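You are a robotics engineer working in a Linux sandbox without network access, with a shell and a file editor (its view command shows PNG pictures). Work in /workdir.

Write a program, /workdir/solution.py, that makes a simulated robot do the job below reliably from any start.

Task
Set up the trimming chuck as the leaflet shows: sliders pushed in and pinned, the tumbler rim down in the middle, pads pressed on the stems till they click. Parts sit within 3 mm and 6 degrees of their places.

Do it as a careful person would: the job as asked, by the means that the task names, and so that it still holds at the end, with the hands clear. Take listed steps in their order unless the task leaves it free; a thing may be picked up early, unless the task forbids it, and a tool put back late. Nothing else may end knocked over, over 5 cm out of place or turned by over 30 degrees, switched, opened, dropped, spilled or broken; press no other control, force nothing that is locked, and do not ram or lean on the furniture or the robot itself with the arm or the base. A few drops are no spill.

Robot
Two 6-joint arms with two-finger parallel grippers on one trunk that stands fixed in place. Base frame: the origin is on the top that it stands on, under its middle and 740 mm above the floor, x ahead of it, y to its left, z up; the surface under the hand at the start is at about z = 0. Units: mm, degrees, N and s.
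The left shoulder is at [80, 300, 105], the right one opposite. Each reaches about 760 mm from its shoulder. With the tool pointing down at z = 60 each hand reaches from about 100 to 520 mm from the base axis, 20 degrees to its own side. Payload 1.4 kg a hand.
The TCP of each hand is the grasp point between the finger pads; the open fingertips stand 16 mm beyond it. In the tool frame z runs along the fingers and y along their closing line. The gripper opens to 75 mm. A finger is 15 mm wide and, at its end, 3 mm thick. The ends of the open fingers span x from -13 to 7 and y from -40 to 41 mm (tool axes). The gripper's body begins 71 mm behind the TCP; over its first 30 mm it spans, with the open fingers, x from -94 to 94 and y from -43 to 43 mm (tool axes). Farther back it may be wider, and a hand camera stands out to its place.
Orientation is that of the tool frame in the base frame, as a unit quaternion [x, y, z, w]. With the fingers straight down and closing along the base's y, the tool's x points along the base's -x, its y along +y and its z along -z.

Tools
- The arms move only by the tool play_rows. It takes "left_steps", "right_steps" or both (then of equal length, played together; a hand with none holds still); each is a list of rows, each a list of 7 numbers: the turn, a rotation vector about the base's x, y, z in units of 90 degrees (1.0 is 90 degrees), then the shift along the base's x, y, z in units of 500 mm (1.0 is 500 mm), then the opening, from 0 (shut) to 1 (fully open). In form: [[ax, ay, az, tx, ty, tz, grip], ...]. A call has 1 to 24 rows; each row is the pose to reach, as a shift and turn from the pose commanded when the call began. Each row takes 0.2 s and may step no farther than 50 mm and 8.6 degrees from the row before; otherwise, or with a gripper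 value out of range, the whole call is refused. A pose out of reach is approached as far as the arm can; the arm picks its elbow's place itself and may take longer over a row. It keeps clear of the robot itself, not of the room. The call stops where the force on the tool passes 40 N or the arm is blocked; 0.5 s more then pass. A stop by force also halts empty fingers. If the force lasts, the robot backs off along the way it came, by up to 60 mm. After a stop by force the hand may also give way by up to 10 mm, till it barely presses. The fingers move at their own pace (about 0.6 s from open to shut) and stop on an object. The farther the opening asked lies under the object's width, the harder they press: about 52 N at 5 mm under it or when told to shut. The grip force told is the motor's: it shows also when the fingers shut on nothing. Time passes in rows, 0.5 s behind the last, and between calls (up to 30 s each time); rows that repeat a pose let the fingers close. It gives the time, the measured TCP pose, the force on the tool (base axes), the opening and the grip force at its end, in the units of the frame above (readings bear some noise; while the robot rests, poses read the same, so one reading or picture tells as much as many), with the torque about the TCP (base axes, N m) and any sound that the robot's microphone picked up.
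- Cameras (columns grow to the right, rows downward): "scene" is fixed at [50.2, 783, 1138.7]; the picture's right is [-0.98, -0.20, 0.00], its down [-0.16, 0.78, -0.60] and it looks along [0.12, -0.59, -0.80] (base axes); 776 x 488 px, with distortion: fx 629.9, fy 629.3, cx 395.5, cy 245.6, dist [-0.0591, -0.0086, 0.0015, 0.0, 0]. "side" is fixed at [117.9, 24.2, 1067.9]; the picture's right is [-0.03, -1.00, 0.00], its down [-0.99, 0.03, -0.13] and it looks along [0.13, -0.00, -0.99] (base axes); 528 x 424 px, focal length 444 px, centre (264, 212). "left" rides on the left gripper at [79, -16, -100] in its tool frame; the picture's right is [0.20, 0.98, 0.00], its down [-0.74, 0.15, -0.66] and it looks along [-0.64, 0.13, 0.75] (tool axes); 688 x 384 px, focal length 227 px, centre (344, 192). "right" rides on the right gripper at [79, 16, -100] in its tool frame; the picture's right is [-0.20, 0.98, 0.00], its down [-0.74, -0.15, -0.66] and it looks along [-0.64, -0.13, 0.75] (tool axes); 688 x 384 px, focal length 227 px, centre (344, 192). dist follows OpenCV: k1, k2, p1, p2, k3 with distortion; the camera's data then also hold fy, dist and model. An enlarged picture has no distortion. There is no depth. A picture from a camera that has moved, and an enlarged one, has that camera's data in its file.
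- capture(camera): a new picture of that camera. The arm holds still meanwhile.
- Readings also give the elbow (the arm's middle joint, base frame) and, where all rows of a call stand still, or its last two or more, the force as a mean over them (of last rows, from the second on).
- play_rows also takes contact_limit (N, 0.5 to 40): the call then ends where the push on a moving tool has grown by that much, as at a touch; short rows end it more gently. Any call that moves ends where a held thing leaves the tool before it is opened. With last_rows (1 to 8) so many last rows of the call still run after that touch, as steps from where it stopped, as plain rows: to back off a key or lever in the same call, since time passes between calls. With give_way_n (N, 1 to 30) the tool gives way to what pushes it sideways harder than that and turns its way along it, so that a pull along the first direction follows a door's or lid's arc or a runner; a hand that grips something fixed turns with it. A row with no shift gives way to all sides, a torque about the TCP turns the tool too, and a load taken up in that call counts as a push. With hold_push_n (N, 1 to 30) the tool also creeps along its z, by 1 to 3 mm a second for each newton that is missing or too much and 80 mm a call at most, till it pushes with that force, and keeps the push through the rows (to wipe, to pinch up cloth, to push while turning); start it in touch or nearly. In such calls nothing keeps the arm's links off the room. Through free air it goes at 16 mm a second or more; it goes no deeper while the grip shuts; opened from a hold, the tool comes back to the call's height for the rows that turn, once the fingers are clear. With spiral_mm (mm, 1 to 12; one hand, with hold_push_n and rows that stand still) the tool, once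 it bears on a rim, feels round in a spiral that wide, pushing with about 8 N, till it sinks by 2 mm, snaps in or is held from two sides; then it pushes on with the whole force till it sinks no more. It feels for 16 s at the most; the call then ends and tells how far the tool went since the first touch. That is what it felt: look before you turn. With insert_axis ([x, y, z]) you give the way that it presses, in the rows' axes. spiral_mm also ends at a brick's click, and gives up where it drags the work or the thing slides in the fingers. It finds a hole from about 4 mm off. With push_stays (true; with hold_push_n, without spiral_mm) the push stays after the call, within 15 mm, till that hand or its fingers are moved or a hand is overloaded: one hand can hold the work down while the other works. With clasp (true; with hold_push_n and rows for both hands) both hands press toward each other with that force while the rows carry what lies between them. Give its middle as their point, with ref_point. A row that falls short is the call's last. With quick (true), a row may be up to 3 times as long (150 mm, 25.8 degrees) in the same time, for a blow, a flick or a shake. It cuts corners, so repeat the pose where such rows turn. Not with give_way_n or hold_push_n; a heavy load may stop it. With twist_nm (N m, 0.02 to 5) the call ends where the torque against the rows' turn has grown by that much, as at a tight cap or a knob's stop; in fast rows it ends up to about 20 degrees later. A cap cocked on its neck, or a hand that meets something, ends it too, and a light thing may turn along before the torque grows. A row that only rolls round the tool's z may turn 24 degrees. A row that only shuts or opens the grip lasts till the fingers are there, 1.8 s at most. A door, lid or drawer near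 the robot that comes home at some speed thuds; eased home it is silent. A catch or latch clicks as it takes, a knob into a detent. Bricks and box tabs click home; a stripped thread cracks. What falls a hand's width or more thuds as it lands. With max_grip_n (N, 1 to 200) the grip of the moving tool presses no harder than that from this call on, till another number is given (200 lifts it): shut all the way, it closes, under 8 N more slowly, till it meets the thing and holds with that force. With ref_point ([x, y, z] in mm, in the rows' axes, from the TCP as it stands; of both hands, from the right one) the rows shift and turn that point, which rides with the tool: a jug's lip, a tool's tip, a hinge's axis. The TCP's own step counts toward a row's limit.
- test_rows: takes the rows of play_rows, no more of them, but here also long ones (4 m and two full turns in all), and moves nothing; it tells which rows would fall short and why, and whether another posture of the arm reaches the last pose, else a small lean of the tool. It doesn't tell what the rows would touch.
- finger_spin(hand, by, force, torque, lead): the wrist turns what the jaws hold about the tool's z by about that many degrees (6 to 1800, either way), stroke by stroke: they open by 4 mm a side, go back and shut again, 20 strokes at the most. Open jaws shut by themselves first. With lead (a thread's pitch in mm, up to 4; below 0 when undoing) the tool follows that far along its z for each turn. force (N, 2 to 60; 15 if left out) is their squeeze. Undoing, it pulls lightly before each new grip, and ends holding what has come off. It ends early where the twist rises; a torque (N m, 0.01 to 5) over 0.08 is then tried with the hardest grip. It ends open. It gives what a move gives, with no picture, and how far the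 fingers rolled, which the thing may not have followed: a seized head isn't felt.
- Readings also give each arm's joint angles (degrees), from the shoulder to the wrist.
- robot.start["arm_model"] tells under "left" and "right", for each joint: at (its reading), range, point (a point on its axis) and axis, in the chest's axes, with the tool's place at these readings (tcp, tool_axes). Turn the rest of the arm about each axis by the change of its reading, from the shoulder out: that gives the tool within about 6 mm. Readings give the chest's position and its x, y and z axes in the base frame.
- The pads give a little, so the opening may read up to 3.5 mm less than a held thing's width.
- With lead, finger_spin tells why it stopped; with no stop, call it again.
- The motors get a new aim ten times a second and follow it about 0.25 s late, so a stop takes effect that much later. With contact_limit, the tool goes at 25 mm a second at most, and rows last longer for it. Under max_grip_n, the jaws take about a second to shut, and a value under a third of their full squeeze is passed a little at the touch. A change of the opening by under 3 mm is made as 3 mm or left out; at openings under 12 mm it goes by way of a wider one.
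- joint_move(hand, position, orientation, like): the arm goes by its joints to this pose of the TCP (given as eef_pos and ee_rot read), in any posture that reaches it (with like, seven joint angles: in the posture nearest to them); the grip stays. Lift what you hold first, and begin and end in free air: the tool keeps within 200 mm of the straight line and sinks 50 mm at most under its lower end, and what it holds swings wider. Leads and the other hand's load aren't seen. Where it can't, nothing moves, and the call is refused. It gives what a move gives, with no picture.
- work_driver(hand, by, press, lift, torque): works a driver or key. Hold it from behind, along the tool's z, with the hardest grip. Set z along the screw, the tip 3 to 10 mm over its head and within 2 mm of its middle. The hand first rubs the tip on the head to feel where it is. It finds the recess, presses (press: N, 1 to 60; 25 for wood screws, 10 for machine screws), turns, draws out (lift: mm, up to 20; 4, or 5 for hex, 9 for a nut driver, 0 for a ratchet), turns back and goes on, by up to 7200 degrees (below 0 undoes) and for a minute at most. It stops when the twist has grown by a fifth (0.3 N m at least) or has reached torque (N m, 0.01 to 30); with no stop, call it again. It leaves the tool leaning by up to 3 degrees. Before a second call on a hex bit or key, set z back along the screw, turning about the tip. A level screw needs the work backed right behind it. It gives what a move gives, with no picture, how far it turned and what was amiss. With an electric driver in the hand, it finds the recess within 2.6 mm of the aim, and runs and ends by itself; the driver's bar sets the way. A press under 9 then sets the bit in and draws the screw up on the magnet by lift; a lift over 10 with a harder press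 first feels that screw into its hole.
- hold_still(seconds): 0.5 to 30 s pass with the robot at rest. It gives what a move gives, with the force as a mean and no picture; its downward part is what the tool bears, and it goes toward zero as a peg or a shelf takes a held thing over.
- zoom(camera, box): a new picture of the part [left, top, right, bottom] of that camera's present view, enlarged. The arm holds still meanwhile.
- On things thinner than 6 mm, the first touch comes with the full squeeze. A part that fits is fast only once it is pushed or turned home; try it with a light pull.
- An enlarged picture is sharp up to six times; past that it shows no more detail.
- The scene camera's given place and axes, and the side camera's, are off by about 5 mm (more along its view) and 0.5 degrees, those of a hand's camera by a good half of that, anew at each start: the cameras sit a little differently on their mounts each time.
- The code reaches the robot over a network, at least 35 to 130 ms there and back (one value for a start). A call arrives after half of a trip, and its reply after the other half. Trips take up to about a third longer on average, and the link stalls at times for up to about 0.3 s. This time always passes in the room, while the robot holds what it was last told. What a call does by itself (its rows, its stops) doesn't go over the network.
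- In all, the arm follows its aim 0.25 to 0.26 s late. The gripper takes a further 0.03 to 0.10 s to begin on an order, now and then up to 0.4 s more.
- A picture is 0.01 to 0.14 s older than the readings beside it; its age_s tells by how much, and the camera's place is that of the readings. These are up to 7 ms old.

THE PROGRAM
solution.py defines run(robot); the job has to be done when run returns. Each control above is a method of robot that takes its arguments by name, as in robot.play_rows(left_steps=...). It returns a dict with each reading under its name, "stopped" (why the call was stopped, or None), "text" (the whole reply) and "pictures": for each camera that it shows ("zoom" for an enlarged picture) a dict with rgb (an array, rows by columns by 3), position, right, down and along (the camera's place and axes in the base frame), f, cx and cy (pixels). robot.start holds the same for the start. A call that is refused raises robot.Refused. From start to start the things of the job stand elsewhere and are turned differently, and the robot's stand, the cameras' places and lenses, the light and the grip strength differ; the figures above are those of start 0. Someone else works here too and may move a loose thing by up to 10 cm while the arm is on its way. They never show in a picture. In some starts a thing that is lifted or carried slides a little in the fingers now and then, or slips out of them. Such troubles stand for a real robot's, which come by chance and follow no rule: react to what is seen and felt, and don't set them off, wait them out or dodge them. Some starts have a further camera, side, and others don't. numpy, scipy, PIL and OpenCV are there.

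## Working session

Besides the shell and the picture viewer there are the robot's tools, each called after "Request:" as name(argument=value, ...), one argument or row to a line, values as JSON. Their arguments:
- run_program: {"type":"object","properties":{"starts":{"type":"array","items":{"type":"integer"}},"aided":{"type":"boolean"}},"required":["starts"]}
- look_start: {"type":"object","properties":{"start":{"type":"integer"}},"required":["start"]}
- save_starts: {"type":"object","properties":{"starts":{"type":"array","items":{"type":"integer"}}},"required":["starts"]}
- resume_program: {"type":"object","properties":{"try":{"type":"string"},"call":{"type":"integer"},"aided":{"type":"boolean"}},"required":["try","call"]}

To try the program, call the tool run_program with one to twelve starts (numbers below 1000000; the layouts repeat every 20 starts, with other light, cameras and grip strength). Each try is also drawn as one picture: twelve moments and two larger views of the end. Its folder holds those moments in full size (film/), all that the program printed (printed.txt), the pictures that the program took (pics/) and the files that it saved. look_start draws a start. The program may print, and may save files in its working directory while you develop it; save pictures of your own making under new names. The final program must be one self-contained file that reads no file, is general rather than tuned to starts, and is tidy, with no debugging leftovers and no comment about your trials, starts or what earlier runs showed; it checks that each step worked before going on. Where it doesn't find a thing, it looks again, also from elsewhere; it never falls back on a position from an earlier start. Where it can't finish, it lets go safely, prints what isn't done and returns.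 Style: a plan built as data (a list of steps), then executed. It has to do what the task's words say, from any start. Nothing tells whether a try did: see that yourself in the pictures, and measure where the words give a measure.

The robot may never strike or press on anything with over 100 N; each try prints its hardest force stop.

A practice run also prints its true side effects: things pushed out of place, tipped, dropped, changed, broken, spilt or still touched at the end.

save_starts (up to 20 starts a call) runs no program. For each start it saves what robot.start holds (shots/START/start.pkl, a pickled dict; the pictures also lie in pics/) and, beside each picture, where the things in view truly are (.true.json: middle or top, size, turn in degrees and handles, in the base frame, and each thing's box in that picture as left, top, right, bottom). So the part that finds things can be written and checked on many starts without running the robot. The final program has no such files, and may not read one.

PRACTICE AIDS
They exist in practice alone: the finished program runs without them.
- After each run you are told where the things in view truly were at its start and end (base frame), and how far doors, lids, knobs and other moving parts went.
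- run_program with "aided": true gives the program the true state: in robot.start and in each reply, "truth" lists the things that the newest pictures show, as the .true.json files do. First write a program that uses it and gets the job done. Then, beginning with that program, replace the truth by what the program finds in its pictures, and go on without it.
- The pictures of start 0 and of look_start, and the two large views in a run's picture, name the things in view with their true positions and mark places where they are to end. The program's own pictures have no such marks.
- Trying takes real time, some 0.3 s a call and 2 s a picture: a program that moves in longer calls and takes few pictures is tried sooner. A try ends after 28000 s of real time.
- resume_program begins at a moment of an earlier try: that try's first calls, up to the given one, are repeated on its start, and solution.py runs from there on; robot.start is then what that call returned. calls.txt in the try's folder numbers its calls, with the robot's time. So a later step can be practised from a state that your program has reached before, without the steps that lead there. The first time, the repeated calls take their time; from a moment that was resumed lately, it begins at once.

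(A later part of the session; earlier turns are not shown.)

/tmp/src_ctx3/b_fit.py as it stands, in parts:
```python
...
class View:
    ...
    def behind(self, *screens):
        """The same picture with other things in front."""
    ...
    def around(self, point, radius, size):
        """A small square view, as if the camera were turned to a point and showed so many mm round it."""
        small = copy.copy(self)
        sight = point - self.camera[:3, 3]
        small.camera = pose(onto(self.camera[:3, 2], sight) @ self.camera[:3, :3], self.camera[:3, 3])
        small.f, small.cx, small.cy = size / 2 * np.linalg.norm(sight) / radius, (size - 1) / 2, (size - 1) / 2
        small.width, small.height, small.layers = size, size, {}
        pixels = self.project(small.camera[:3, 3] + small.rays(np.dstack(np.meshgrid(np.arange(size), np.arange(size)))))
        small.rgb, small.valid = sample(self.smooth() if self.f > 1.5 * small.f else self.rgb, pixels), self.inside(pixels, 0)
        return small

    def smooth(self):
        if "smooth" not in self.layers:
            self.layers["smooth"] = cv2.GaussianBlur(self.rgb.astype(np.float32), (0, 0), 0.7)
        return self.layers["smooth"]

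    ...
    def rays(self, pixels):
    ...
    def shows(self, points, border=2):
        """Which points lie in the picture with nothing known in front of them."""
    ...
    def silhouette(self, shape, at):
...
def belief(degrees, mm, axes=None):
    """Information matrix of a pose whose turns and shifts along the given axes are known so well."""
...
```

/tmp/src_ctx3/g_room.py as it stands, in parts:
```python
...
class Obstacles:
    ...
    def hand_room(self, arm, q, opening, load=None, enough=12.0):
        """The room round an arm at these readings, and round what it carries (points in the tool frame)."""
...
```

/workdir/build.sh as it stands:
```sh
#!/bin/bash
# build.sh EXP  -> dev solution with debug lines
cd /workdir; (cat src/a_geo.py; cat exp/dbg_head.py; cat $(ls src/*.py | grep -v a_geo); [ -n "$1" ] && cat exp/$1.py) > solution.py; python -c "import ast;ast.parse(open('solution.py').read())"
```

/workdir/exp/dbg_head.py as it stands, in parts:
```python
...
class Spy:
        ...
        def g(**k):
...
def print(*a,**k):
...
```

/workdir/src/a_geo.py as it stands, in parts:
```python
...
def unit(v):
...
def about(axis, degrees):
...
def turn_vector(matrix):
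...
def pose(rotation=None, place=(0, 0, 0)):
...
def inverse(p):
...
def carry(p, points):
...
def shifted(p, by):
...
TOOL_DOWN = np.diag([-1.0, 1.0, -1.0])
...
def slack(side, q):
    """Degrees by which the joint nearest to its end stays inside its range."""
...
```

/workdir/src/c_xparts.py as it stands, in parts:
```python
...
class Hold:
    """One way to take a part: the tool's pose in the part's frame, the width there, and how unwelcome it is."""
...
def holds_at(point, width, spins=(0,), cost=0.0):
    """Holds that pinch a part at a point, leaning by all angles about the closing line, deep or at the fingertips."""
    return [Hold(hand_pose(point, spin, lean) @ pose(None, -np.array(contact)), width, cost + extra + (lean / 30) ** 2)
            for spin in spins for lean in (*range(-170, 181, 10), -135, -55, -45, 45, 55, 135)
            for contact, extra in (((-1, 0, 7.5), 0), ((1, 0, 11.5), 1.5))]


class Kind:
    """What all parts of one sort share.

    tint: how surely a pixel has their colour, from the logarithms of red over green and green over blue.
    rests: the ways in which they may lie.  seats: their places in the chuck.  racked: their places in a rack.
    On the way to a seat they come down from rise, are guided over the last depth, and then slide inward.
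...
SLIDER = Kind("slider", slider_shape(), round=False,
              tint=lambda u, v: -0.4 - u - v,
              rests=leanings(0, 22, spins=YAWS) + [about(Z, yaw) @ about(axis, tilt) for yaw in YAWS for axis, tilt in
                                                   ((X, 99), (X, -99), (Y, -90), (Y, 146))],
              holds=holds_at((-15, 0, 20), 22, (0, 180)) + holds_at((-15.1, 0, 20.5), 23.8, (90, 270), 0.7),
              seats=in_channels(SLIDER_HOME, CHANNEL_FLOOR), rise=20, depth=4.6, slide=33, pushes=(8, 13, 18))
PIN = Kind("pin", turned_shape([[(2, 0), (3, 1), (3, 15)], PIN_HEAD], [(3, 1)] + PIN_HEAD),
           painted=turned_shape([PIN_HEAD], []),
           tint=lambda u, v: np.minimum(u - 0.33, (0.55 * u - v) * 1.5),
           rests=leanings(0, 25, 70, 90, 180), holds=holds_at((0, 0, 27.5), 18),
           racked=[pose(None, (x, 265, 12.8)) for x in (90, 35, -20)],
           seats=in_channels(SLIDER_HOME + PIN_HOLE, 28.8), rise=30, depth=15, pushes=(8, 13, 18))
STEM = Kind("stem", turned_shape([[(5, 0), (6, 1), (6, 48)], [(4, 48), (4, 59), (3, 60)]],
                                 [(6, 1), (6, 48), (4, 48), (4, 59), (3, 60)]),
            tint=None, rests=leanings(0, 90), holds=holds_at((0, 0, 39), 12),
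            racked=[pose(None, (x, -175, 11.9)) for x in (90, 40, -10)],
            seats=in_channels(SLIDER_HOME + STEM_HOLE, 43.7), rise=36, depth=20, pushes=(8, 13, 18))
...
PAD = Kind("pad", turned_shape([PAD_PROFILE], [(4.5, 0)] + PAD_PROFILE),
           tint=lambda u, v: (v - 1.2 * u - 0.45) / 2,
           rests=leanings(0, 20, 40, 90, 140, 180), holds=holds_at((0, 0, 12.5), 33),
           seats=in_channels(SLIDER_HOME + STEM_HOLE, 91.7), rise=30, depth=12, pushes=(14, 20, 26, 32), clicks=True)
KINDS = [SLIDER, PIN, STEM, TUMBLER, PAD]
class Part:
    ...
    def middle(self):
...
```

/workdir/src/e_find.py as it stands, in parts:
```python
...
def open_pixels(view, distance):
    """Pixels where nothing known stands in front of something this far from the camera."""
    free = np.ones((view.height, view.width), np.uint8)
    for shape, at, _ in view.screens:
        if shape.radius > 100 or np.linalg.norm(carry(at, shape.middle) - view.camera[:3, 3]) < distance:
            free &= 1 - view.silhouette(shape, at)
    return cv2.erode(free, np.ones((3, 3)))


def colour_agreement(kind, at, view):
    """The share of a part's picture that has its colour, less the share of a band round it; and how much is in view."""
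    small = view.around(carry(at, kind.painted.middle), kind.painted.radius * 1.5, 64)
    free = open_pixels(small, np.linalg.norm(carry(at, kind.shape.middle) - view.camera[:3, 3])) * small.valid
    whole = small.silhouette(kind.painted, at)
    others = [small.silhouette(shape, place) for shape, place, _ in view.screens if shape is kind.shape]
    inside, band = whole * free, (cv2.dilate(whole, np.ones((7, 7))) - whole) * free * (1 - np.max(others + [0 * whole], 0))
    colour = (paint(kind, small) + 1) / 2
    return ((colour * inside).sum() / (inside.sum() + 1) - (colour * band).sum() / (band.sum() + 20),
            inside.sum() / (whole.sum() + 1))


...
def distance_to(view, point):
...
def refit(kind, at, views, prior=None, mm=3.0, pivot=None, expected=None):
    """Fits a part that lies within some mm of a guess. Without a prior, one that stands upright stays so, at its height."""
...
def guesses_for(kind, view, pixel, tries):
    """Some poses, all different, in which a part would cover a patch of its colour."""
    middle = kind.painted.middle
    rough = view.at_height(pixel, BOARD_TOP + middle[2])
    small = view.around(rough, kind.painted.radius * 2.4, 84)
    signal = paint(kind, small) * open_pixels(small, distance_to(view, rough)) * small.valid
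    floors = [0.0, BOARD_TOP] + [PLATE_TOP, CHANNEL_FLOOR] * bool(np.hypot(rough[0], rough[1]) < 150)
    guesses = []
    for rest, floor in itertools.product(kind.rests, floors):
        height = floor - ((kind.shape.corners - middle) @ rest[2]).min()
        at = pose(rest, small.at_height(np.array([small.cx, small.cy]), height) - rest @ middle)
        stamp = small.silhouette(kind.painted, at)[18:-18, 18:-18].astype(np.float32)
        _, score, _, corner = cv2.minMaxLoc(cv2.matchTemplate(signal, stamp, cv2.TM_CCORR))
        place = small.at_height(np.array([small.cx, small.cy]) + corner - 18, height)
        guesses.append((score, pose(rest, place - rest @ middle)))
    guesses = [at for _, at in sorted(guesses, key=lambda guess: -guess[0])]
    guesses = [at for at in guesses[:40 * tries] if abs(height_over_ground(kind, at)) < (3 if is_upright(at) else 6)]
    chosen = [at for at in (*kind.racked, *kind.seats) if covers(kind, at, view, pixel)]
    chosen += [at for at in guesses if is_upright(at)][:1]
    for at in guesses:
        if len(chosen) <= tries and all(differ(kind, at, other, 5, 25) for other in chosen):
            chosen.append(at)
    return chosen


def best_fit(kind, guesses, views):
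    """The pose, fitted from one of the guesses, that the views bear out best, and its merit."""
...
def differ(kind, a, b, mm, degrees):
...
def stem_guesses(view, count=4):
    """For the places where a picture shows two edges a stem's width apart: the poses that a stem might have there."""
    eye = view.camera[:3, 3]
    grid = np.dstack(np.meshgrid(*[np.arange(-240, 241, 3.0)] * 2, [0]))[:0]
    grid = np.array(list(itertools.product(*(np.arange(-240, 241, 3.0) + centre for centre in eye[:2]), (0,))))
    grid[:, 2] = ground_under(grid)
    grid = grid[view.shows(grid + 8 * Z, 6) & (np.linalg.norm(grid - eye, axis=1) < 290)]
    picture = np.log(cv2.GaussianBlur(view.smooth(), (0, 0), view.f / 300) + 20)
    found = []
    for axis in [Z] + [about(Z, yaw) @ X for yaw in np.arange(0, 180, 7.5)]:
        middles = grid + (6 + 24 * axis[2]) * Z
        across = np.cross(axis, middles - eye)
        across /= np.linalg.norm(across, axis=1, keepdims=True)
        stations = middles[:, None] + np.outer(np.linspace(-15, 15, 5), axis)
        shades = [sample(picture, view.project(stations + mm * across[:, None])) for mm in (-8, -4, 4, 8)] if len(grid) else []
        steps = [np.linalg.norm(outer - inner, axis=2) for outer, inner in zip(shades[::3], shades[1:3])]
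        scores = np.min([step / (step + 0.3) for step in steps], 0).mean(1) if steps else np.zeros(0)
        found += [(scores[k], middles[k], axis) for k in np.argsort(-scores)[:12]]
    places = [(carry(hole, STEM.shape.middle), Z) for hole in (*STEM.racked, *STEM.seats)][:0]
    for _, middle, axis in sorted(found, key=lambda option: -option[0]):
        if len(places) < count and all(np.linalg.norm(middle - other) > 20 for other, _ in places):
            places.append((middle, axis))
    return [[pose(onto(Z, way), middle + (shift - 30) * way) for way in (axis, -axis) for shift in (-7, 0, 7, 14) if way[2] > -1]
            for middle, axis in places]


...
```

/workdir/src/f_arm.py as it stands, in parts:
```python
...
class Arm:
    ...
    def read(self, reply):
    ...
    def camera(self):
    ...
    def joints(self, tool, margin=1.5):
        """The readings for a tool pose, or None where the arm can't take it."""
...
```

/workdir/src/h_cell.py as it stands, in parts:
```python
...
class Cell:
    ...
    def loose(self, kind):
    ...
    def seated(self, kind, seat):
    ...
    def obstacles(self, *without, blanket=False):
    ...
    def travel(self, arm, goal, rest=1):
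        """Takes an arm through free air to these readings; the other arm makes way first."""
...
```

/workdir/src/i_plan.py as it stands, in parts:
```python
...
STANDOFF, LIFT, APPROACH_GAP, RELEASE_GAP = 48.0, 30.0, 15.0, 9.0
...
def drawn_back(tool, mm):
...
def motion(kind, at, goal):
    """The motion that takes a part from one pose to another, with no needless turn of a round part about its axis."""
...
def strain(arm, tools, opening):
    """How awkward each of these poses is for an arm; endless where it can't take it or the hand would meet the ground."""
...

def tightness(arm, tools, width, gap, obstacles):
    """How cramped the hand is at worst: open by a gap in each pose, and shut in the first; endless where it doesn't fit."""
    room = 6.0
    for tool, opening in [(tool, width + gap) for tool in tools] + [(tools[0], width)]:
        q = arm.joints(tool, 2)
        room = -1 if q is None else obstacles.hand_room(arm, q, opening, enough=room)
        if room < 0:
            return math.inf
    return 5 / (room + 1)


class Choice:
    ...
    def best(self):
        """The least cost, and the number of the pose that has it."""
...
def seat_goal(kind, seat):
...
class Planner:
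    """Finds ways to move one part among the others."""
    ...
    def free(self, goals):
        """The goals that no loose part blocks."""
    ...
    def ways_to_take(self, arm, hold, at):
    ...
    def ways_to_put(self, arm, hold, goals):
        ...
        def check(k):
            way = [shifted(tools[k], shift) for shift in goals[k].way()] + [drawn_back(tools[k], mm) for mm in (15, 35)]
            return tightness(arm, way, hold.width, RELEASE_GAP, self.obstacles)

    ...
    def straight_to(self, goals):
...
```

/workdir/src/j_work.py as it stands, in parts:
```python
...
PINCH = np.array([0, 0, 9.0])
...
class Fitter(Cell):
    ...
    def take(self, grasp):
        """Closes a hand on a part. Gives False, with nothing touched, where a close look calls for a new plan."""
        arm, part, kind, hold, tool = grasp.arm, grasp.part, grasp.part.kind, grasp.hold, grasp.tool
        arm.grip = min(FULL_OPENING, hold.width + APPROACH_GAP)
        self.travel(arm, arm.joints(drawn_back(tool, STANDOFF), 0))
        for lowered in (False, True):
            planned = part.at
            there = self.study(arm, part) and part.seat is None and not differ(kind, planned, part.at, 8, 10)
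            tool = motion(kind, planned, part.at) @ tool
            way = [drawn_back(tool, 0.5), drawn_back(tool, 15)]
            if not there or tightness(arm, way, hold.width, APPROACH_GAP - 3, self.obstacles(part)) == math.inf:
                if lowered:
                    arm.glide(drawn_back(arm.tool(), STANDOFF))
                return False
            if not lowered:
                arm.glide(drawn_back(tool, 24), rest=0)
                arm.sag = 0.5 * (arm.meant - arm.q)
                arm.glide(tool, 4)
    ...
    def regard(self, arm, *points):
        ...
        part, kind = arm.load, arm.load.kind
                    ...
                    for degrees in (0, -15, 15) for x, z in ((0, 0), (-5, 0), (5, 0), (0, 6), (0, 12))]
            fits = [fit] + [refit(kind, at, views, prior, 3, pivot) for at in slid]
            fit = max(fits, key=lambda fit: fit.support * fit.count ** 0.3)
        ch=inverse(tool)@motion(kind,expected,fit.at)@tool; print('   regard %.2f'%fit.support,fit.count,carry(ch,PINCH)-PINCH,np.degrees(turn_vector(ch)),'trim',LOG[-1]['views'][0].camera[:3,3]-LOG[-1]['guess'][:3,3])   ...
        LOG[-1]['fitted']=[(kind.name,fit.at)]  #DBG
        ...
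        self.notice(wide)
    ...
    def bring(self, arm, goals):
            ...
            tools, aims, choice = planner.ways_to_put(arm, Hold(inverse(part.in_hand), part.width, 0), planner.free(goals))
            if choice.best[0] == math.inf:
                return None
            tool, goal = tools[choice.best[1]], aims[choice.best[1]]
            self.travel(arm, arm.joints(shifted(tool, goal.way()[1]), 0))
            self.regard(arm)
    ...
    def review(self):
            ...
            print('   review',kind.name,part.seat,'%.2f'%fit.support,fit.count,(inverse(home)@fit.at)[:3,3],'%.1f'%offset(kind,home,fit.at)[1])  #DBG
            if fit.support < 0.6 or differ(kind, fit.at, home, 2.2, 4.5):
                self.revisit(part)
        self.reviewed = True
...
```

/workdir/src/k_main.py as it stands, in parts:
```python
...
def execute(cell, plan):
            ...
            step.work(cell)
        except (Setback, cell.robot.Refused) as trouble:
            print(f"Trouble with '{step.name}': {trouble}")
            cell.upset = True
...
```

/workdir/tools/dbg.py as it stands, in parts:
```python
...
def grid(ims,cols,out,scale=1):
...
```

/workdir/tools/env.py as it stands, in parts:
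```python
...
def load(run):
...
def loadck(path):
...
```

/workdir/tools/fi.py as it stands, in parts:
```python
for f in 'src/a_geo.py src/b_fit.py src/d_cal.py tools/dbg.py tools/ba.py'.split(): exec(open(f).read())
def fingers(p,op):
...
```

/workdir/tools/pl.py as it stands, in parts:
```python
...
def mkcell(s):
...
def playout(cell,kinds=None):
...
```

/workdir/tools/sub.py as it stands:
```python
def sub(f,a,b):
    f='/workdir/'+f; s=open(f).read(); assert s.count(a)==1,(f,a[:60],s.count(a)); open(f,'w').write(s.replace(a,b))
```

```bash
cd /workdir; cat > /tmp/t1.py <<'E'
exec(open('tools/env.py').read())
cell=loadck(('020','64'))
p=[p for p in cell.loose(SLIDER) if abs(p.middle()[0]-18)<5][0]
pl=Planner(cell,p); g=pl.straight_to([seat_goal(SLIDER,1)])
print(g.cost,g.hold.tool,g.hold.width)
arm=g.arm
for d in ([0,0,0],[-.79,0,-1.08],[0,0,-1],[-1,0,0],[1,0,0],[0,0,1]):
    ih=pose(None,d)@inverse(g.hold.tool)
    tool=g.goal.at@inverse(ih)
    way=[shifted(tool,s) for s in g.goal.way()]+[drawn_back(tool,mm) for mm in (15,35)]
    print(d,[round(pl.obstacles.hand_room(arm,arm.joints(t),g.hold.width+9),1) for t in way],round(pl.obstacles.hand_room(arm,arm.joints(tool),g.hold.width),1),strain(arm,tool[None],31))
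E
python /tmp/t1.py
```

```text
3.146709880807732 [[  1.   -0.    0.  -14. ]
 [ -0.   -1.    0.   -0. ]
 [  0.    0.   -1.   27.5]
 [  0.    0.    0.    1. ]] 22
[0, 0, 0] [np.float64(2.5), 12.0, 12.0, np.float64(5.5), np.float64(2.5), 12.0, 12.0] 2.5 [0.35]
[-0.79, 0, -1.08] [np.float64(1.4), 12.0, 12.0, np.float64(4.5), np.float64(1.4), 12.0, 12.0] 1.4 [0.35]
[0, 0, -1] [np.float64(1.5), 12.0, 12.0, np.float64(4.5), np.float64(1.5), 12.0, 12.0] 1.5 [0.35]
[-1, 0, 0] [np.float64(2.5), 12.0, 12.0, np.float64(5.5), np.float64(2.5), 12.0, 12.0] 2.5 [0.35]
[1, 0, 0] [np.float64(2.5), 12.0, 12.0, np.float64(5.5), np.float64(2.5), 12.0, 12.0] 2.5 [0.35]
[0, 0, 1] [np.float64(3.5), 12.0, 12.0, np.float64(6.5), np.float64(3.5), 12.0, 12.0] 3.5 [0.36]
```

```bash
cd /workdir; cat > /tmp/t2.py <<'E'
exec(open('tools/env.py').read())
lg=[l for l in load('020') if 'views' in l]
for i,l in enumerate(lg):
    if any(n=='pad' and h for n,at,m,s,h in l['parts']): print(i,l['n'],l['views'][-1].f)
E
python /tmp/t2.py; python tools/cv.py 020 "88,89,94,95,100,101"
```

```text
86 375 1238.8
87 378 1244.6
88 388 1238.8
92 404 1281.2
93 407 1279.4
94 410 1262.6
98 434 1340.3
99 437 1322.8
100 447 1311.7
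104 466 1300.3
105 469 1311.7
106 477 1300.3
112 (384, 688, 3)
```

```bash
cd /workdir; python tools/cv.py 020 "86,87,92,93,98,99"
```

```text
112 (384, 688, 3)
```

View /workdir/v/a.png

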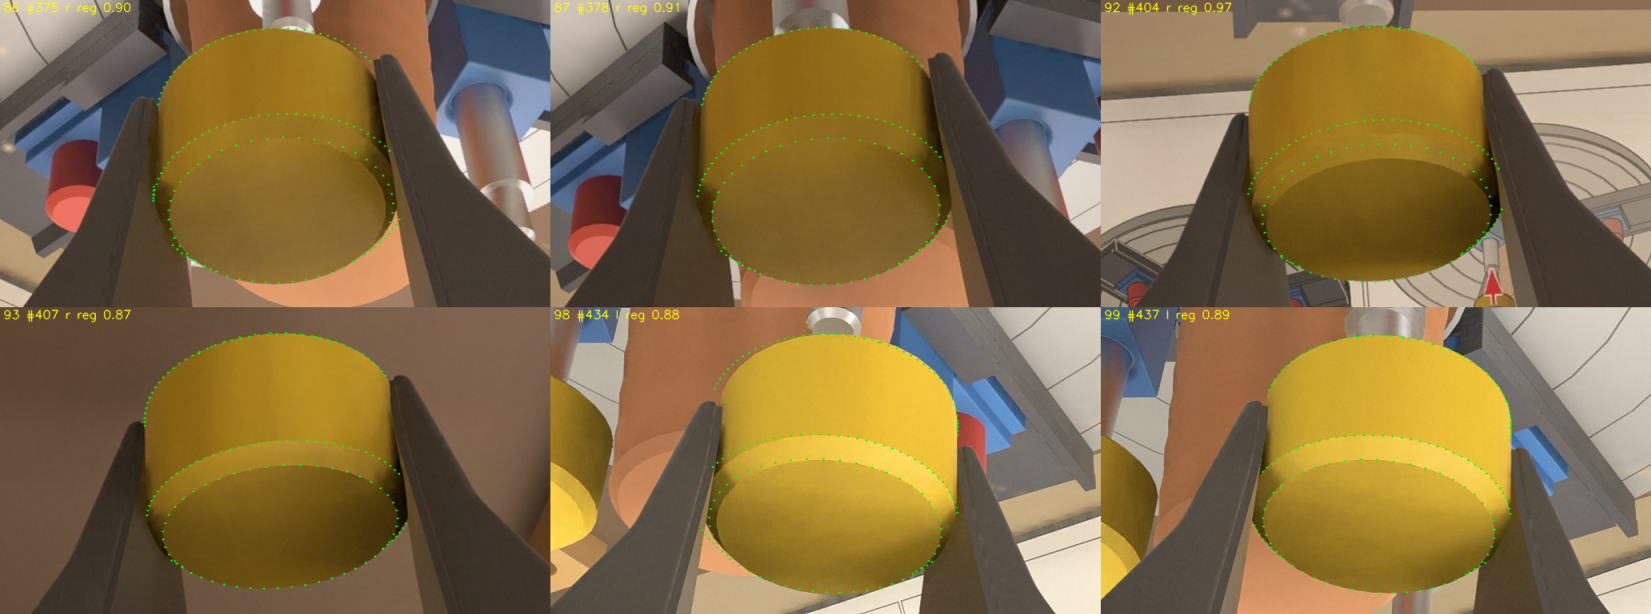

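```bash
cd /workdir; cat > /tmp/e1.py <<'E'
exec(open('tools/sub.py').read())
sub('src/e_find.py','''    free = np.ones((view.height, view.width), np.uint8)
    for shape, at, _ in view.screens:
        if shape.radius > 100 or np.linalg.norm(carry(at, shape.middle) - view.camera[:3, 3]) < distance:
            free &= 1 - view.silhouette(shape, at)
    return cv2.erode(free, np.ones((3, 3)))
''','''    points = view.camera[:3, 3] + distance * view.rays(view.pixels()).reshape(-1, 3)
    return cv2.erode(view.shows(points, -1).reshape(view.height, view.width).astype(np.uint8), np.ones((3, 3)))
''')
sub('src/e_find.py','''    free = open_pixels(small, np.linalg.norm(carry(at, kind.shape.middle) - view.camera[:3, 3])) * small.valid
''','''    free = open_pixels(small, distance_to(view, carry(at, kind.painted.middle)) - kind.painted.radius / 2) * small.valid
''')
sub('src/e_find.py','open_pixels(small, distance_to(view, rough))','open_pixels(small, distance_to(view, rough) - kind.painted.radius)')
sub('src/b_fit.py','small.rays(np.dstack(np.meshgrid(np.arange(size), np.arange(size)))))','small.rays(small.pixels()))')
sub('src/b_fit.py','''    def smooth(self):''','''    def pixels(self):
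        return np.dstack(np.meshgrid(np.arange(self.width), np.arange(self.height)))

    def smooth(self):''')
E
python /tmp/e1.py
cat > tools/rg.py <<'E'
exec(open('tools/env.py').read())
K={k.name:k for k in KINDS}
def withparts(l,v,skip):
    return v.behind(v.screens[0],*[(K[n].shape,at,.3) for j,(n,at,m,s,h) in enumerate(l['parts']) if j!=skip])
def regards(run):
    lg=[l for l in load(run) if 'views' in l]
    for i,l in enumerate(lg):
        held=[j for j,p in enumerate(l['parts']) if p[4]]
        if held and 'fitted' in l:
            j=held[0]; yield i,l,K[l['parts'][j][0]],l['parts'][j][1],withparts(l,l['views'][-1],j)
E
cat > /tmp/t3.py <<'E'
exec(open('tools/rg.py').read())
lg=[l for l in load('020') if 'views' in l]
for i in (36,43,51,57,58):
    l=lg[i]; n,at=l['fitted'][0]; j=min((j for j,p in enumerate(l['parts']) if p[0]==n),key=lambda j:np.linalg.norm(l['parts'][j][1][:3,3]-at[:3,3]))
    v=withparts(l,l['views'][-1],j); t=time.time(); print(i,colour_agreement(PIN,at,v),best_fit(PIN,[l['parts'][j][1]],[v])[1],time.time()-t)
for i,l,kind,exp,v in regards('020'):
    tool=l['tool']; pivot=carry(tool,PINCH); out=[]
    def sh(f): 
        ch=inverse(tool)@motion(kind,exp,f.at)@tool; return '%.2f/%d %s %.1f'%(f.support,f.count,(carry(ch,PINCH)-PINCH).round(1),np.degrees(turn_vector(ch))[1])
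    pr=belief((0.3, 2, 0.3), (1, 0.25, 0.7), tool[:3, :3])
    f0=refit(kind,exp,[v],pr,2,pivot)
    sight=unit(carry(exp,kind.shape.middle)-v.camera[:3,3])
    pr=belief((0.3, 3, 0.3), (1.5, 0.35, 1.5), tool[:3, :3])
    fs=[refit(kind,shifted(exp,d*sight),[v],pr,2,pivot,exp) for d in (0,-1.5,1.5,-3,3)]
    f=max(fs,key=lambda f:f.count); f2=refit(kind,f.at,[v],pr,1,pivot)
    print(i,kind.name[:3],sh(f0),'|',sh(f),'|',sh(f2))
E
python /tmp/t3.py
```

```text
36 (np.float64(0.9145251462765119), np.float64(0.9990393852065321)) 0.9312087144790627 0.0634007453918457
43 (np.float64(0.9319753072225704), np.float64(0.9990366088631984)) 0.8985151019301914 0.06706523895263672
51 (np.float64(0.9688504070682726), np.float64(0.8342440801457195)) 0.9632433212321585 0.06374740600585938
57 (np.float64(0.9491969511481393), np.float64(0.9990875912408759)) 0.914952321032388 0.06601619720458984
58 (np.float64(0.9298800478343752), np.float64(0.999043062200957)) 0.9351917213840197 0.06697416305541992
11 sli 0.82/206 [-0.4  0.1 -0.6] 0.0 | 0.78/196 [-0.2  0.1 -0.8] 0.1 | 0.75/188 [-0.3  0.  -0.8] 0.1
12 sli 0.76/192 [ 0.1 -0.  -0.2] 0.1 | 0.77/195 [ 0.1 -0.  -0.1] 0.0 | 0.77/193 [ 0.1 -0.  -0.1] 0.0
13 sli 0.74/172 [ 0.3 -0.  -0.3] 0.1 | 0.75/177 [ 0.8 -0.2 -0.9] 0.2 | 0.74/175 [ 0.8 -0.3 -1. ] 0.3
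17 sli 0.68/314 [-0.1  0.1  0.2] 0.3 | 0.68/316 [-0.1  0.1  0.2] 0.3 | 0.68/316 [-0.1  0.   0.2] 0.4
21 sli 0.72/337 [ 0.4  0.  -1.2] 0.1 | 0.72/337 [ 0.4  0.  -1.3] 0.1 | 0.77/360 [ 0.5  0.  -1.4] 0.3
22 sli 0.70/326 [ 0.1 -0.  -0.2] 0.2 | 0.69/325 [ 0.1 -0.  -0.2] 0.2 | 0.68/320 [ 0.1 -0.  -0.3] 0.3
23 sli 0.76/331 [-0.   0.1  0.1] 0.2 | 0.76/333 [-0.   0.1  0.1] 0.2 | 0.78/340 [-0.   0.1  0.1] 0.2
27 sli 0.99/402 [-0.3 -0.  -0.8] 0.1 | 0.98/400 [-0.3 -0.  -0.8] 0.0 | 0.99/402 [-0.3 -0.  -0.7] 0.1
28 sli 0.99/402 [-0.1  0.   0.1] 0.0 | 0.99/402 [-0.1  0.   0.1] 0.0 | 0.98/401 [-0.1  0.   0.1] 0.0
29 sli 0.88/306 [ 0. -0. -0.] 0.0 | 0.88/306 [ 0. -0. -0.] 0.0 | 0.88/305 [ 0.1 -0.  -0. ] 0.1
33 pin 0.84/109 [-0.1  0.1 -0.5] -0.2 | 0.85/110 [-0.   0.1 -0.5] -0.2 | 0.85/111 [-0.1  0.1 -0.5] -0.3
34 pin 0.80/105 [-0.1  0.   0.1] -0.4 | 0.81/106 [-0.1  0.   0.1] -0.4 | 0.81/106 [-0.1  0.   0.1] -0.4
35 pin 0.93/81 [ 0.2 -0.1 -0.2] 0.5 | 0.93/82 [ 0.3 -0.1 -0.3] 0.6 | 0.93/85 [ 0.3 -0.1 -0.4] 0.7
48 pin 0.87/118 [-0.4  0.  -0.8] 0.2 | 0.87/118 [-0.3  0.  -0.9] 0.2 | 0.88/120 [-0.3  0.  -0.9] 0.2
49 pin 0.90/123 [-0.1  0.   0.1] -0.4 | 0.93/126 [-0.2  0.   0.2] -0.4 | 0.93/126 [-0.2  0.   0.2] -0.4
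50 pin 0.97/75 [ 0.1 -0.  -0.1] 0.2 | 0.97/75 [ 0.2 -0.  -0.2] 0.2 | 0.97/75 [ 0.3 -0.  -0.3] 0.3
54 pin 0.88/126 [-1.   0.1 -0.5] -0.6 | 0.89/127 [-1.   0.1 -0.6] -0.6 | 0.92/131 [-1.   0.1 -0.6] -0.6
55 pin 0.89/126 [ 0.3 -0.1 -0.4] 0.4 | 0.89/125 [ 0.4 -0.1 -0.6] 0.4 | 0.86/121 [ 0.5 -0.1 -0.6] 0.5
56 pin 0.99/99 [ 0. -0. -0.] 0.0 | 0.99/99 [ 0. -0. -0.] 0.0 | 0.99/99 [ 0. -0. -0.] 0.0
61 ste 0.96/245 [-0.1 -0.1  0.2] -1.5 | 0.96/245 [-0.2 -0.1  0.3] -1.4 | 0.96/244 [-0.2 -0.1  0.3] -1.4
62 ste 0.93/238 [-0.1 -0.   0.2] 0.2 | 0.93/238 [-0.1 -0.   0.2] 0.3 | 0.93/238 [-0.1 -0.   0.2] 0.3
63 ste 0.94/163 [ 0.1  0.  -0.2] -0.2 | 0.95/164 [ 0.1  0.  -0.2] -0.2 | 0.95/163 [ 0.1  0.  -0.3] -0.3
67 ste 0.95/244 [ 0.3 -0.1 -0.4] 0.2 | 0.95/245 [ 0.4 -0.1 -0.6] 0.2 | 0.95/245 [ 0.4 -0.1 -0.6] 0.1
68 ste 0.93/240 [ 0.1  0.  -0.1] 0.2 | 0.93/240 [ 0.2  0.  -0.1] 0.1 | 0.93/240 [ 0.2  0.  -0.2] 0.1
69 ste 0.89/158 [-0.1  0.  -0.1] -1.0 | 0.90/160 [-0.1  0.  -0.2] -1.1 | 0.89/159 [-0.1  0.  -0.2] -1.2
73 ste 0.96/236 [-0.4 -0.1 -1.1] 0.5 | 0.96/237 [-0.3 -0.1 -1.3] 0.3 | 0.96/237 [-0.2 -0.1 -1.4] 0.2
74 ste 0.93/230 [ 0.1  0.  -0.1] 0.1 | 0.94/232 [ 0.2  0.  -0.2] 0.0 | 0.94/232 [ 0.2  0.  -0.2] 0.0
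75 ste 0.92/151 [-0.1 -0.  -0.1] -0.7 | 0.92/151 [-0.1 -0.  -0.1] -0.7 | 0.92/151 [-0.1 -0.  -0.1] -0.8
79 tum 0.60/161 [ 0.4 -0.1 -1.6] 1.2 | 0.62/167 [ 0.4 -0.1 -2.1] 0.7 | 0.62/167 [ 0.4 -0.1 -2.3] 0.5
80 tum 0.93/240 [ 0. -0. -0.] -0.0 | 0.93/240 [ 0.1 -0.  -0.1] -0.0 | 0.93/240 [ 0.1 -0.  -0.1] -0.0
81 tum 0.92/232 [ 0.1 -0.  -0.1] 0.1 | 0.92/231 [ 0.1 -0.  -0.1] 0.1 | 0.92/231 [ 0.1 -0.  -0.1] 0.1
82 tum 0.87/208 [ 0.4 -0.1 -0.2] -0.3 | 0.87/207 [ 0.4 -0.1 -0.2] -0.3 | 0.87/207 [ 0.4 -0.1 -0.2] -0.3
86 pad 0.60/86 [-0.4  0.2  0.4] 0.1 | 0.57/81 [-0.7  0.1  0.8] -0.0 | 0.57/81 [-0.8  0.1  0.9] -0.1
87 pad 0.78/110 [ 0.5 -0.3 -0.8] -0.1 | 0.79/111 [ 0.6 -0.3 -0.8] -0.0 | 0.79/111 [ 0.6 -0.3 -0.9] -0.0
88 pad 0.87/123 [ 0.1  0.  -0.1] -0.0 | 0.87/123 [ 0.1  0.  -0.2] -0.0 | 0.87/122 [ 0.1  0.  -0.2] -0.0
92 pad 0.53/77 [0.3 0.  0.1] -0.6 | 0.54/79 [0.  0.2 0.4] -0.7 | 0.59/86 [0.  0.4 0.5] -0.8
93 pad 0.33/46 [ 0.3 -0.  -0.5] 0.8 | 0.95/140 [ 2.2  0.5 -3.7] 5.2 | 0.95/141 [ 2.2  0.5 -3.7] 5.3
94 pad 0.97/143 [ 0.  0. -0.] 0.0 | 0.97/143 [ 0.  0. -0.] 0.0 | 0.97/143 [ 0.  0. -0.] 0.0
98 pad 0.63/94 [-0.1 -0.3  0.2] -2.6 | 0.65/98 [ 0.1 -0.2 -0.1] -2.7 | 0.64/96 [ 0.2 -0.4 -0.4] -2.9
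99 pad 0.99/151 [ 0.7  0.3 -1.2] -0.1 | 0.99/152 [ 0.7  0.3 -1.2] -0.1 | 0.99/152 [ 0.7  0.3 -1.2] -0.1
100 pad 0.97/149 [ 0. -0. -0.] -0.0 | 0.97/149 [ 0. -0. -0.] -0.0 | 0.97/149 [ 0. -0. -0.] -0.0
104 pad 0.61/95 [-0.1  0.5  0.2] -0.0 | 0.63/98 [-0.1  0.5  0.2] -0.0 | 0.62/101 [ 0.3  0.7 -0.4] -0.1
105 pad 0.96/149 [ 0.1 -0.5 -0.2] 0.1 | 0.95/148 [ 0.1 -0.5 -0.2] 0.1 | 0.95/147 [ 0.1 -0.6 -0.2] 0.1
106 pad 0.99/103 [-0.1 -0.   0.1] -0.1 | 1.00/104 [-0.1 -0.   0.1] -0.1 | 0.99/103 [-0.1 -0.   0.1] -0.1
```

```bash
cd /workdir; cat > /tmp/t4.py <<'E'
exec(open('tools/rg.py').read())
lg=[l for l in load('020') if 'views' in l]
ims=[]
for a,b in ((86,87),(98,99),(79,80)):
  for k in (1,0):
    out=[]
    for i in (a,b):
        l=lg[i]; v=copy.copy(l['views'][k]); v.camera=inverse(l['tool'])@v.camera
        s=v.around(np.array([0,0,12. if a!=79 else 25]),26 if a!=79 else 50,380); out.append(s.rgb.astype(float).mean(2))
    ims.append(np.dstack([out[0],out[1],out[1]]).clip(0,255).astype(np.uint8))
    print(a,lg[a]['reply']['time_s'],lg[b]['reply']['time_s'],[lg[i]['reply'][lg[i]['side']+'_opening'] for i in (a,b)])
grid(ims,3,'v/a.png',1)
E
python /tmp/t4.py
```

```text
86 531.7 535.2 [30.7, 32.5]
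86 531.7 535.2 [30.7, 32.5]
98 622.1 625.6 [30.7, 32.2]
98 622.1 625.6 [30.7, 32.2]
79 486.1 488.1 [46.7, 46.7]
79 486.1 488.1 [46.7, 46.7]
```

View /workdir/v/a.png

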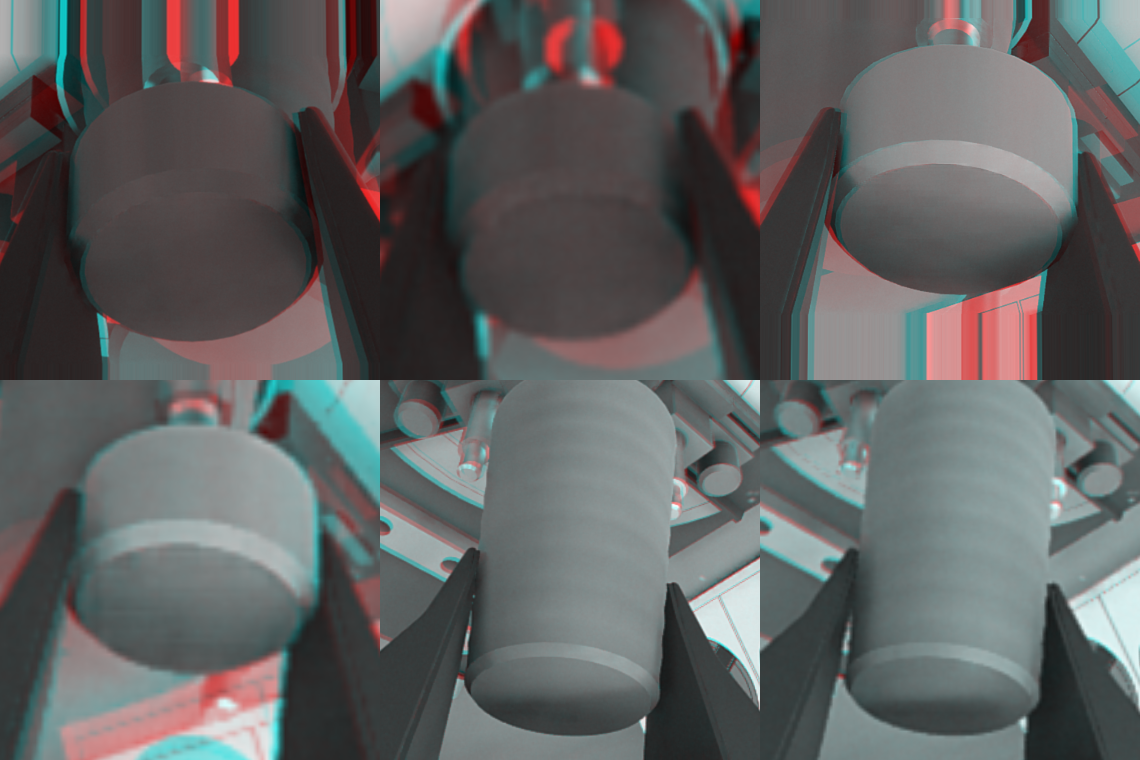

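```bash
cd /workdir; python - <<'E'
import pickle
C=pickle.load(open('runs/020_start20/calls.pkl','rb'))
for n,name,k,r in C:
    if 370<=n<=392 or 400<=n<=414:
        if 'right_opening' in r: print(n,name,k,r['time_s'],r['right_opening'],r['right_grip_force'],r.get('heard'))
print([r['text'] for n,name,k,r in C if n==376][0][:1500])
E
```

```text
371 play_rows {'max_grip_n': 200} 527.3 30.7 52.2 None
372 play_rows {} 528.9 30.7 51.9 None
373 play_rows {} 531.7 30.7 52.3 None
376 play_rows {} 535.2 32.5 52.0 None
379 play_rows {} 538.2 32.5 51.7 None
380 play_rows {} 540.8 32.5 51.9 None
381 play_rows {} 543.4 32.5 52.0 None
382 play_rows {} 546.0 32.5 51.5 None
383 play_rows {} 548.4 32.5 52.4 None
384 play_rows {} 550.7 32.5 52.0 None
385 play_rows {} 552.9 32.5 52.1 snap
386 play_rows {} 554.3 32.5 52.2 None
389 play_rows {} 556.0 42.3 0.0 None
390 play_rows {} 558.0 42.3 0.0 None
400 play_rows {'max_grip_n': 200} 572.9 30.7 52.2 None
401 play_rows {} 574.6 30.7 51.1 None
402 play_rows {} 578.8 30.7 51.6 None
405 play_rows {} 583.4 32.2 51.6 None
408 play_rows {} 585.6 32.2 52.0 None
411 play_rows {} 587.5 32.2 51.9 None
412 play_rows {} 589.5 32.2 52.0 None
413 play_rows {} 591.5 32.2 52.0 None
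414 play_rows {} 592.2 32.2 52.2 None
time_s: 535.2
left_eef_pos: [257.9, 412.0, 182.1]
left_ee_rot: [-0.253, 0.942, 0.058, 0.213]
left_ft_force: [1.2, 0.7, 1.1]
left_wrist_torque: [0.03, -0.03, -0.05]
left_opening: 54.5
left_grip_force: 0.1
left_joint angles: [-29.2, -22.1, 0.0, 110.2, 66.4, 90.5, 0.7]
left_elbow: [-8.8, 261.1, 349.9]
right_eef_pos: [327.8, 24.3, 131.9]
right_ee_rot: [-0.507, 0.855, 0.051, 0.097]
right_ft_force: [4.0, 4.1, 1.3]
right_wrist_torque: [0.0, 0.04, 0.03]
right_opening: 32.5
right_grip_force: 52.0
right_joint angles: [50.9, 32.9, 0.0, 59.6, 75.0, 88.4, -10.3]
right_elbow: [163.0, -173.0, 326.9]
right joints allow a turn about the tool's z of: [130.0, -110.0]
chest position: [-0.3, 0.2, 105.0]
chest axes: [[1.0, 0.0, 0.0], [0.0, 1.0, 0.0], [0.0, 0.0, 1.0]]
```

```bash
cd /workdir; cat > /tmp/e2.py <<'E'
exec(open('tools/sub.py').read())
sub('src/i_plan.py','''def tightness(arm, tools, width, gap, obstacles):
    """How cramped the hand is at worst: open by a gap in each pose, and shut in the first; endless where it doesn't fit."""
    room = 6.0
    for tool, opening in [(tool, width + gap) for tool in tools] + [(tools[0], width)]:
        q = arm.joints(tool, 2)
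        room = -1 if q is None else obstacles.hand_room(arm, q, opening, enough=room)
        if room < 0:
            return math.inf
    return 5 / (room + 1)
''','''def tightness(arm, tools, width, gap, obstacles, leeway=0.0):
    """How cramped the hand is at worst: open by a gap in each pose, and shut in the first; endless where it doesn't fit."""
    room = 6.0
    for tool, opening in [(tool, width + gap) for tool in tools] + [(tools[0], width)]:
        q = arm.calibration.joints(tool)
        room = obstacles.hand_room(arm, q, opening, enough=room) if slack(arm.side, q) > 2 - leeway else -math.inf
        if room < -leeway:
            return math.inf
    return 5 / (max(room, 0) + 1)
''')
sub('src/i_plan.py','''return tightness(arm, way, hold.width, RELEASE_GAP, self.obstacles)''','''return tightness(arm, way, hold.width, RELEASE_GAP, self.obstacles, 1.2 * bool(self.part.holder))''')
sub('src/j_work.py','self.travel(arm, arm.joints(drawn_back(tool, STANDOFF), 0))','self.travel(arm, arm.calibration.joints(drawn_back(tool, STANDOFF)))')
sub('src/j_work.py','APPROACH_GAP - 3, self.obstacles(part)) == math.inf','APPROACH_GAP - 2, self.obstacles(part), 0.8) == math.inf')
sub('src/j_work.py','self.travel(arm, arm.joints(shifted(tool, goal.way()[1]), 0))','self.travel(arm, arm.calibration.joints(shifted(tool, goal.way()[1])))')
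sub('src/j_work.py','''            fits = [fit] + [refit(kind, at, views, prior, 3, pivot) for at in slid]
            fit = max(fits, key=lambda fit: fit.support * fit.count ** 0.3)
''','''            other = max((refit(kind, at, views, prior, 3, pivot) for at in slid), key=lambda fit: fit.support * fit.count ** 0.3)
            fit = other if other.support > fit.support + 0.12 else fit
''')
sub('src/j_work.py','''            if choice.best[0] == math.inf:
                return None
''','''            if choice.best[0] == math.inf:
                print('   cannot bring',len(goals),len(planner.free(goals)),choice.bound)  #DBG
                return None
''')
sub('src/j_work.py','''            if fit.support < 0.6 or differ(kind, fit.at, home, 2.2, 4.5):
''','''            bears_pad = kind is STEM and self.seated(PAD, part.seat)
            if not bears_pad and (fit.support < 0.6 or differ(kind, fit.at, home, 2.2, 4.5)):
''')
sub('src/e_find.py','''    grid = np.dstack(np.meshgrid(*[np.arange(-240, 241, 3.0)] * 2, [0]))[:0]
''','')
sub('src/e_find.py','''    places = [(carry(hole, STEM.shape.middle), Z) for hole in (*STEM.racked, *STEM.seats)][:0]
''','''    places = []
''')
sub('src/k_main.py','''        except (Setback, cell.robot.Refused) as trouble:
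''','''        except Exception as trouble:
            if not isinstance(trouble,Setback): import traceback; print(traceback.format_exc()[-700:])  #DBG
''')
E
python /tmp/e2.py
python tools/pl.py 16 7 3; grep -n "def slack" -A12 src/a_geo.py
```

```text
[('slider', 336), ('pin', 84), ('stem', 84), ('tumbler', 165), ('pad', 84)]
16 19s sl2L:3/-0 sl1L:4/-0 sl0L:4/10 pi2L:3/-0 pi0L:4/10 pi1L:5/20 st2R:2/10 st1R:3/20 st0R:3/20 tu0R:10/70 pa2R:3/10 pa1R:5/20 FAIL(no hand can bring a pad to its place)
7 8s sl1L:3/-0 sl2L:3/-0 sl0L:4/10 pi2L:3/-0 pi0L:4/10 pi1L:5/20 st2R:2/10 st1R:3/20 st0R:3/20 tu0R:10/70 pa0R:5/20 pa1R:5/20 pa2R:16/-70
3 13s sl0L:3/-0 sl2L:3/-0 sl1L:4/-0 pi0L:3/-0 pi2L:3/-0 pi1L:5/-10 st2L:2/10 st1L:2/10 st0L:3/20 tu0L:2/10 pa0L:4/10 pa[-95,-212 T20]R:13/-40 pa1L:3/-0 pa[-92,-215 T20]R:11/-45 pa2L:3/-0
128:def slack(side, q):
129-    """Degrees by which the joint nearest to its end stays inside its range."""
130-    low, high = JOINT_RANGE[side].T
131-    return np.fmax(np.degrees(np.minimum(q - low, high - q).min(-1)), -99)
132-
133-
134-def hand_pose(place, heading, lean=0.0):
135-    """A tool pose with the camera behind the heading and the fingers leaning ahead by lean."""
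136-    return pose(about(Z, heading) @ about(Y, -lean) @ TOOL_DOWN, place)
```

```bash
cd /workdir; cat > /tmp/t5.py <<'E'
exec(open('tools/pl.py').read().split("if __name__=='__main__':\n  print([(k")[0])
cell=mkcell(16)
for p in cell.parts: print(p.kind.name,p.middle().round(),p.at[:3,2].round(2))
print(cell.arms[0].calibration.base[:3,3],cell.leaflet[:3,3])
playout(cell,KINDS[:4])
p=[p for p in cell.loose(PAD) if abs(p.at[2,2])<.5][0]
pl=Planner(cell,p)
for a in cell.arms:
    for h in PAD.holds:
        t,c=pl.ways_to_take(a,h,p.at)
        if c.bound<math.inf: print(a.side,h.tool[:3,2].round(2),h.cost.__round__(1),round(c.bound,1),c.best)
E
python /tmp/t5.py | head -70
```

```text
slider [105. 206.  26.] [0. 0. 1.]
slider [  5. 175.  26.] [0. 0. 1.]
slider [-173.  143.   14.] [0. 0. 1.]
pin [ 90. 265.  30.] [0. 0. 1.]
pin [ 35. 265.  30.] [0. 0. 1.]
pin [-20. 265.  30.] [0. 0. 1.]
stem [  90. -175.   42.] [0. 0. 1.]
stem [  40. -175.   42.] [0. 0. 1.]
stem [ -10. -175.   42.] [0. 0. 1.]
tumbler [-224. -204.   24.] [ 0.02  1.   -0.09]
pad [ 160. -223.   17.] [-0.05 -1.    0.  ]
pad [ 129. -300.   22.] [0. 0. 1.]
pad [ -35. -279.   22.] [0. 0. 1.]
[-355.  -50.   -0.] [180.06  75.65   0.  ]
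left [0.34 0.   0.94] 29.9 5.0 (inf, -1)
right [-0.64  0.   -0.77] 3.3 4.2 (inf, -1)
right [-0.5   0.   -0.87] 2.5 3.6 (inf, -1)
right [-0.34  0.   -0.94] 1.9 3.8 (inf, -1)
right [ 0.87  0.   -0.5 ] 4.0 3.0 (inf, -1)
right [ 0.87  0.   -0.5 ] 5.5 3.4 (inf, -1)
right [ 0.82  0.   -0.57] 4.9 2.6 (inf, -1)
```

```bash
cd /workdir; cat > /tmp/e3.py <<'E'
exec(open('tools/sub.py').read())
sub('src/c_xparts.py','''            for contact, extra in (((-1, 0, 7.5), 0), ((1, 0, 11.5), 1.5))]

''','''            for contact, extra in (((-1, 0, 7.5), 0), ((1, 0, 11.5), 1.5))]


def holds_by_faces(point, width):
    """Holds that pinch a round part along its axis."""
    return [Hold(pose(about(X, side), point) @ pose(TOOL_DOWN, (-1, 0, 4)), width, 3.0) for side in (90, -90)]

''')
sub('src/c_xparts.py','holds=holds_at((0, 0, 12.5), 33),','holds=holds_at((0, 0, 12.5), 33) + holds_by_faces((0, 0, 10), 20),')
E
python /tmp/e3.py; python tools/pl.py 16 7 6 3; grep -n "TOOL_DOWN" src/a_geo.py
```

```text
[('slider', 336), ('pin', 84), ('stem', 84), ('tumbler', 165), ('pad', 86)]
16 14s sl2L:3/-0 sl1L:4/-0 sl0L:4/10 pi2L:3/-0 pi0L:4/10 pi1L:5/20 st2R:2/10 st1R:3/20 st0R:3/20 tu0R:10/70 pa2R:3/10 pa1R:5/20 pa[-95,-205 T90]R:16/-0 pa0R:10/50
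7 8s sl1L:3/-0 sl2L:3/-0 sl0L:4/10 pi2L:3/-0 pi0L:4/10 pi1L:5/20 st2R:2/10 st1R:3/20 st0R:3/20 tu0R:10/70 pa0R:5/20 pa1R:5/20 pa2R:16/-70
6 8s sl1L:3/-0 sl2L:3/-0 sl0L:4/10 pi2L:3/-0 pi0L:4/10 pi1L:5/20 st2R:2/10 st1R:3/20 st0R:3/20 tu0L:3/20 pa2R:4/20 pa0R:8/40 pa1L:10/-45
3 14s sl0L:3/-0 sl2L:3/-0 sl1L:4/-0 pi0L:3/-0 pi2L:3/-0 pi1L:5/-10 st2L:2/10 st1L:2/10 st0L:3/20 tu0L:2/10 pa0L:4/10 pa[-95,-212 T20]R:13/-40 pa1L:3/-0 pa[-92,-215 T20]R:11/-45 pa2L:3/-0
84:TOOL_DOWN = np.diag([-1.0, 1.0, -1.0])
96:    tool = r5 @ turn(Z * q[5]) @ TOOL_DOWN
114:    x, y, z = (p[..., :3, :3] @ TOOL_DOWN).T.swapaxes(0, 1)
136:    return pose(about(Z, heading) @ about(Y, -lean) @ TOOL_DOWN, place)
```

```bash
cd /workdir; sed -i "s/print(traceback.format_exc()\[-700:\])/print(' ',traceback.format_exc()[-700:])/" src/k_main.py; ./build.sh wrap; ls runs/020_start20 | grep -v "^ck_"
```

```text
calls.pkl
calls.txt
film
film.png
log.pkl
out.txt
pics
printed.txt
solution.py
```

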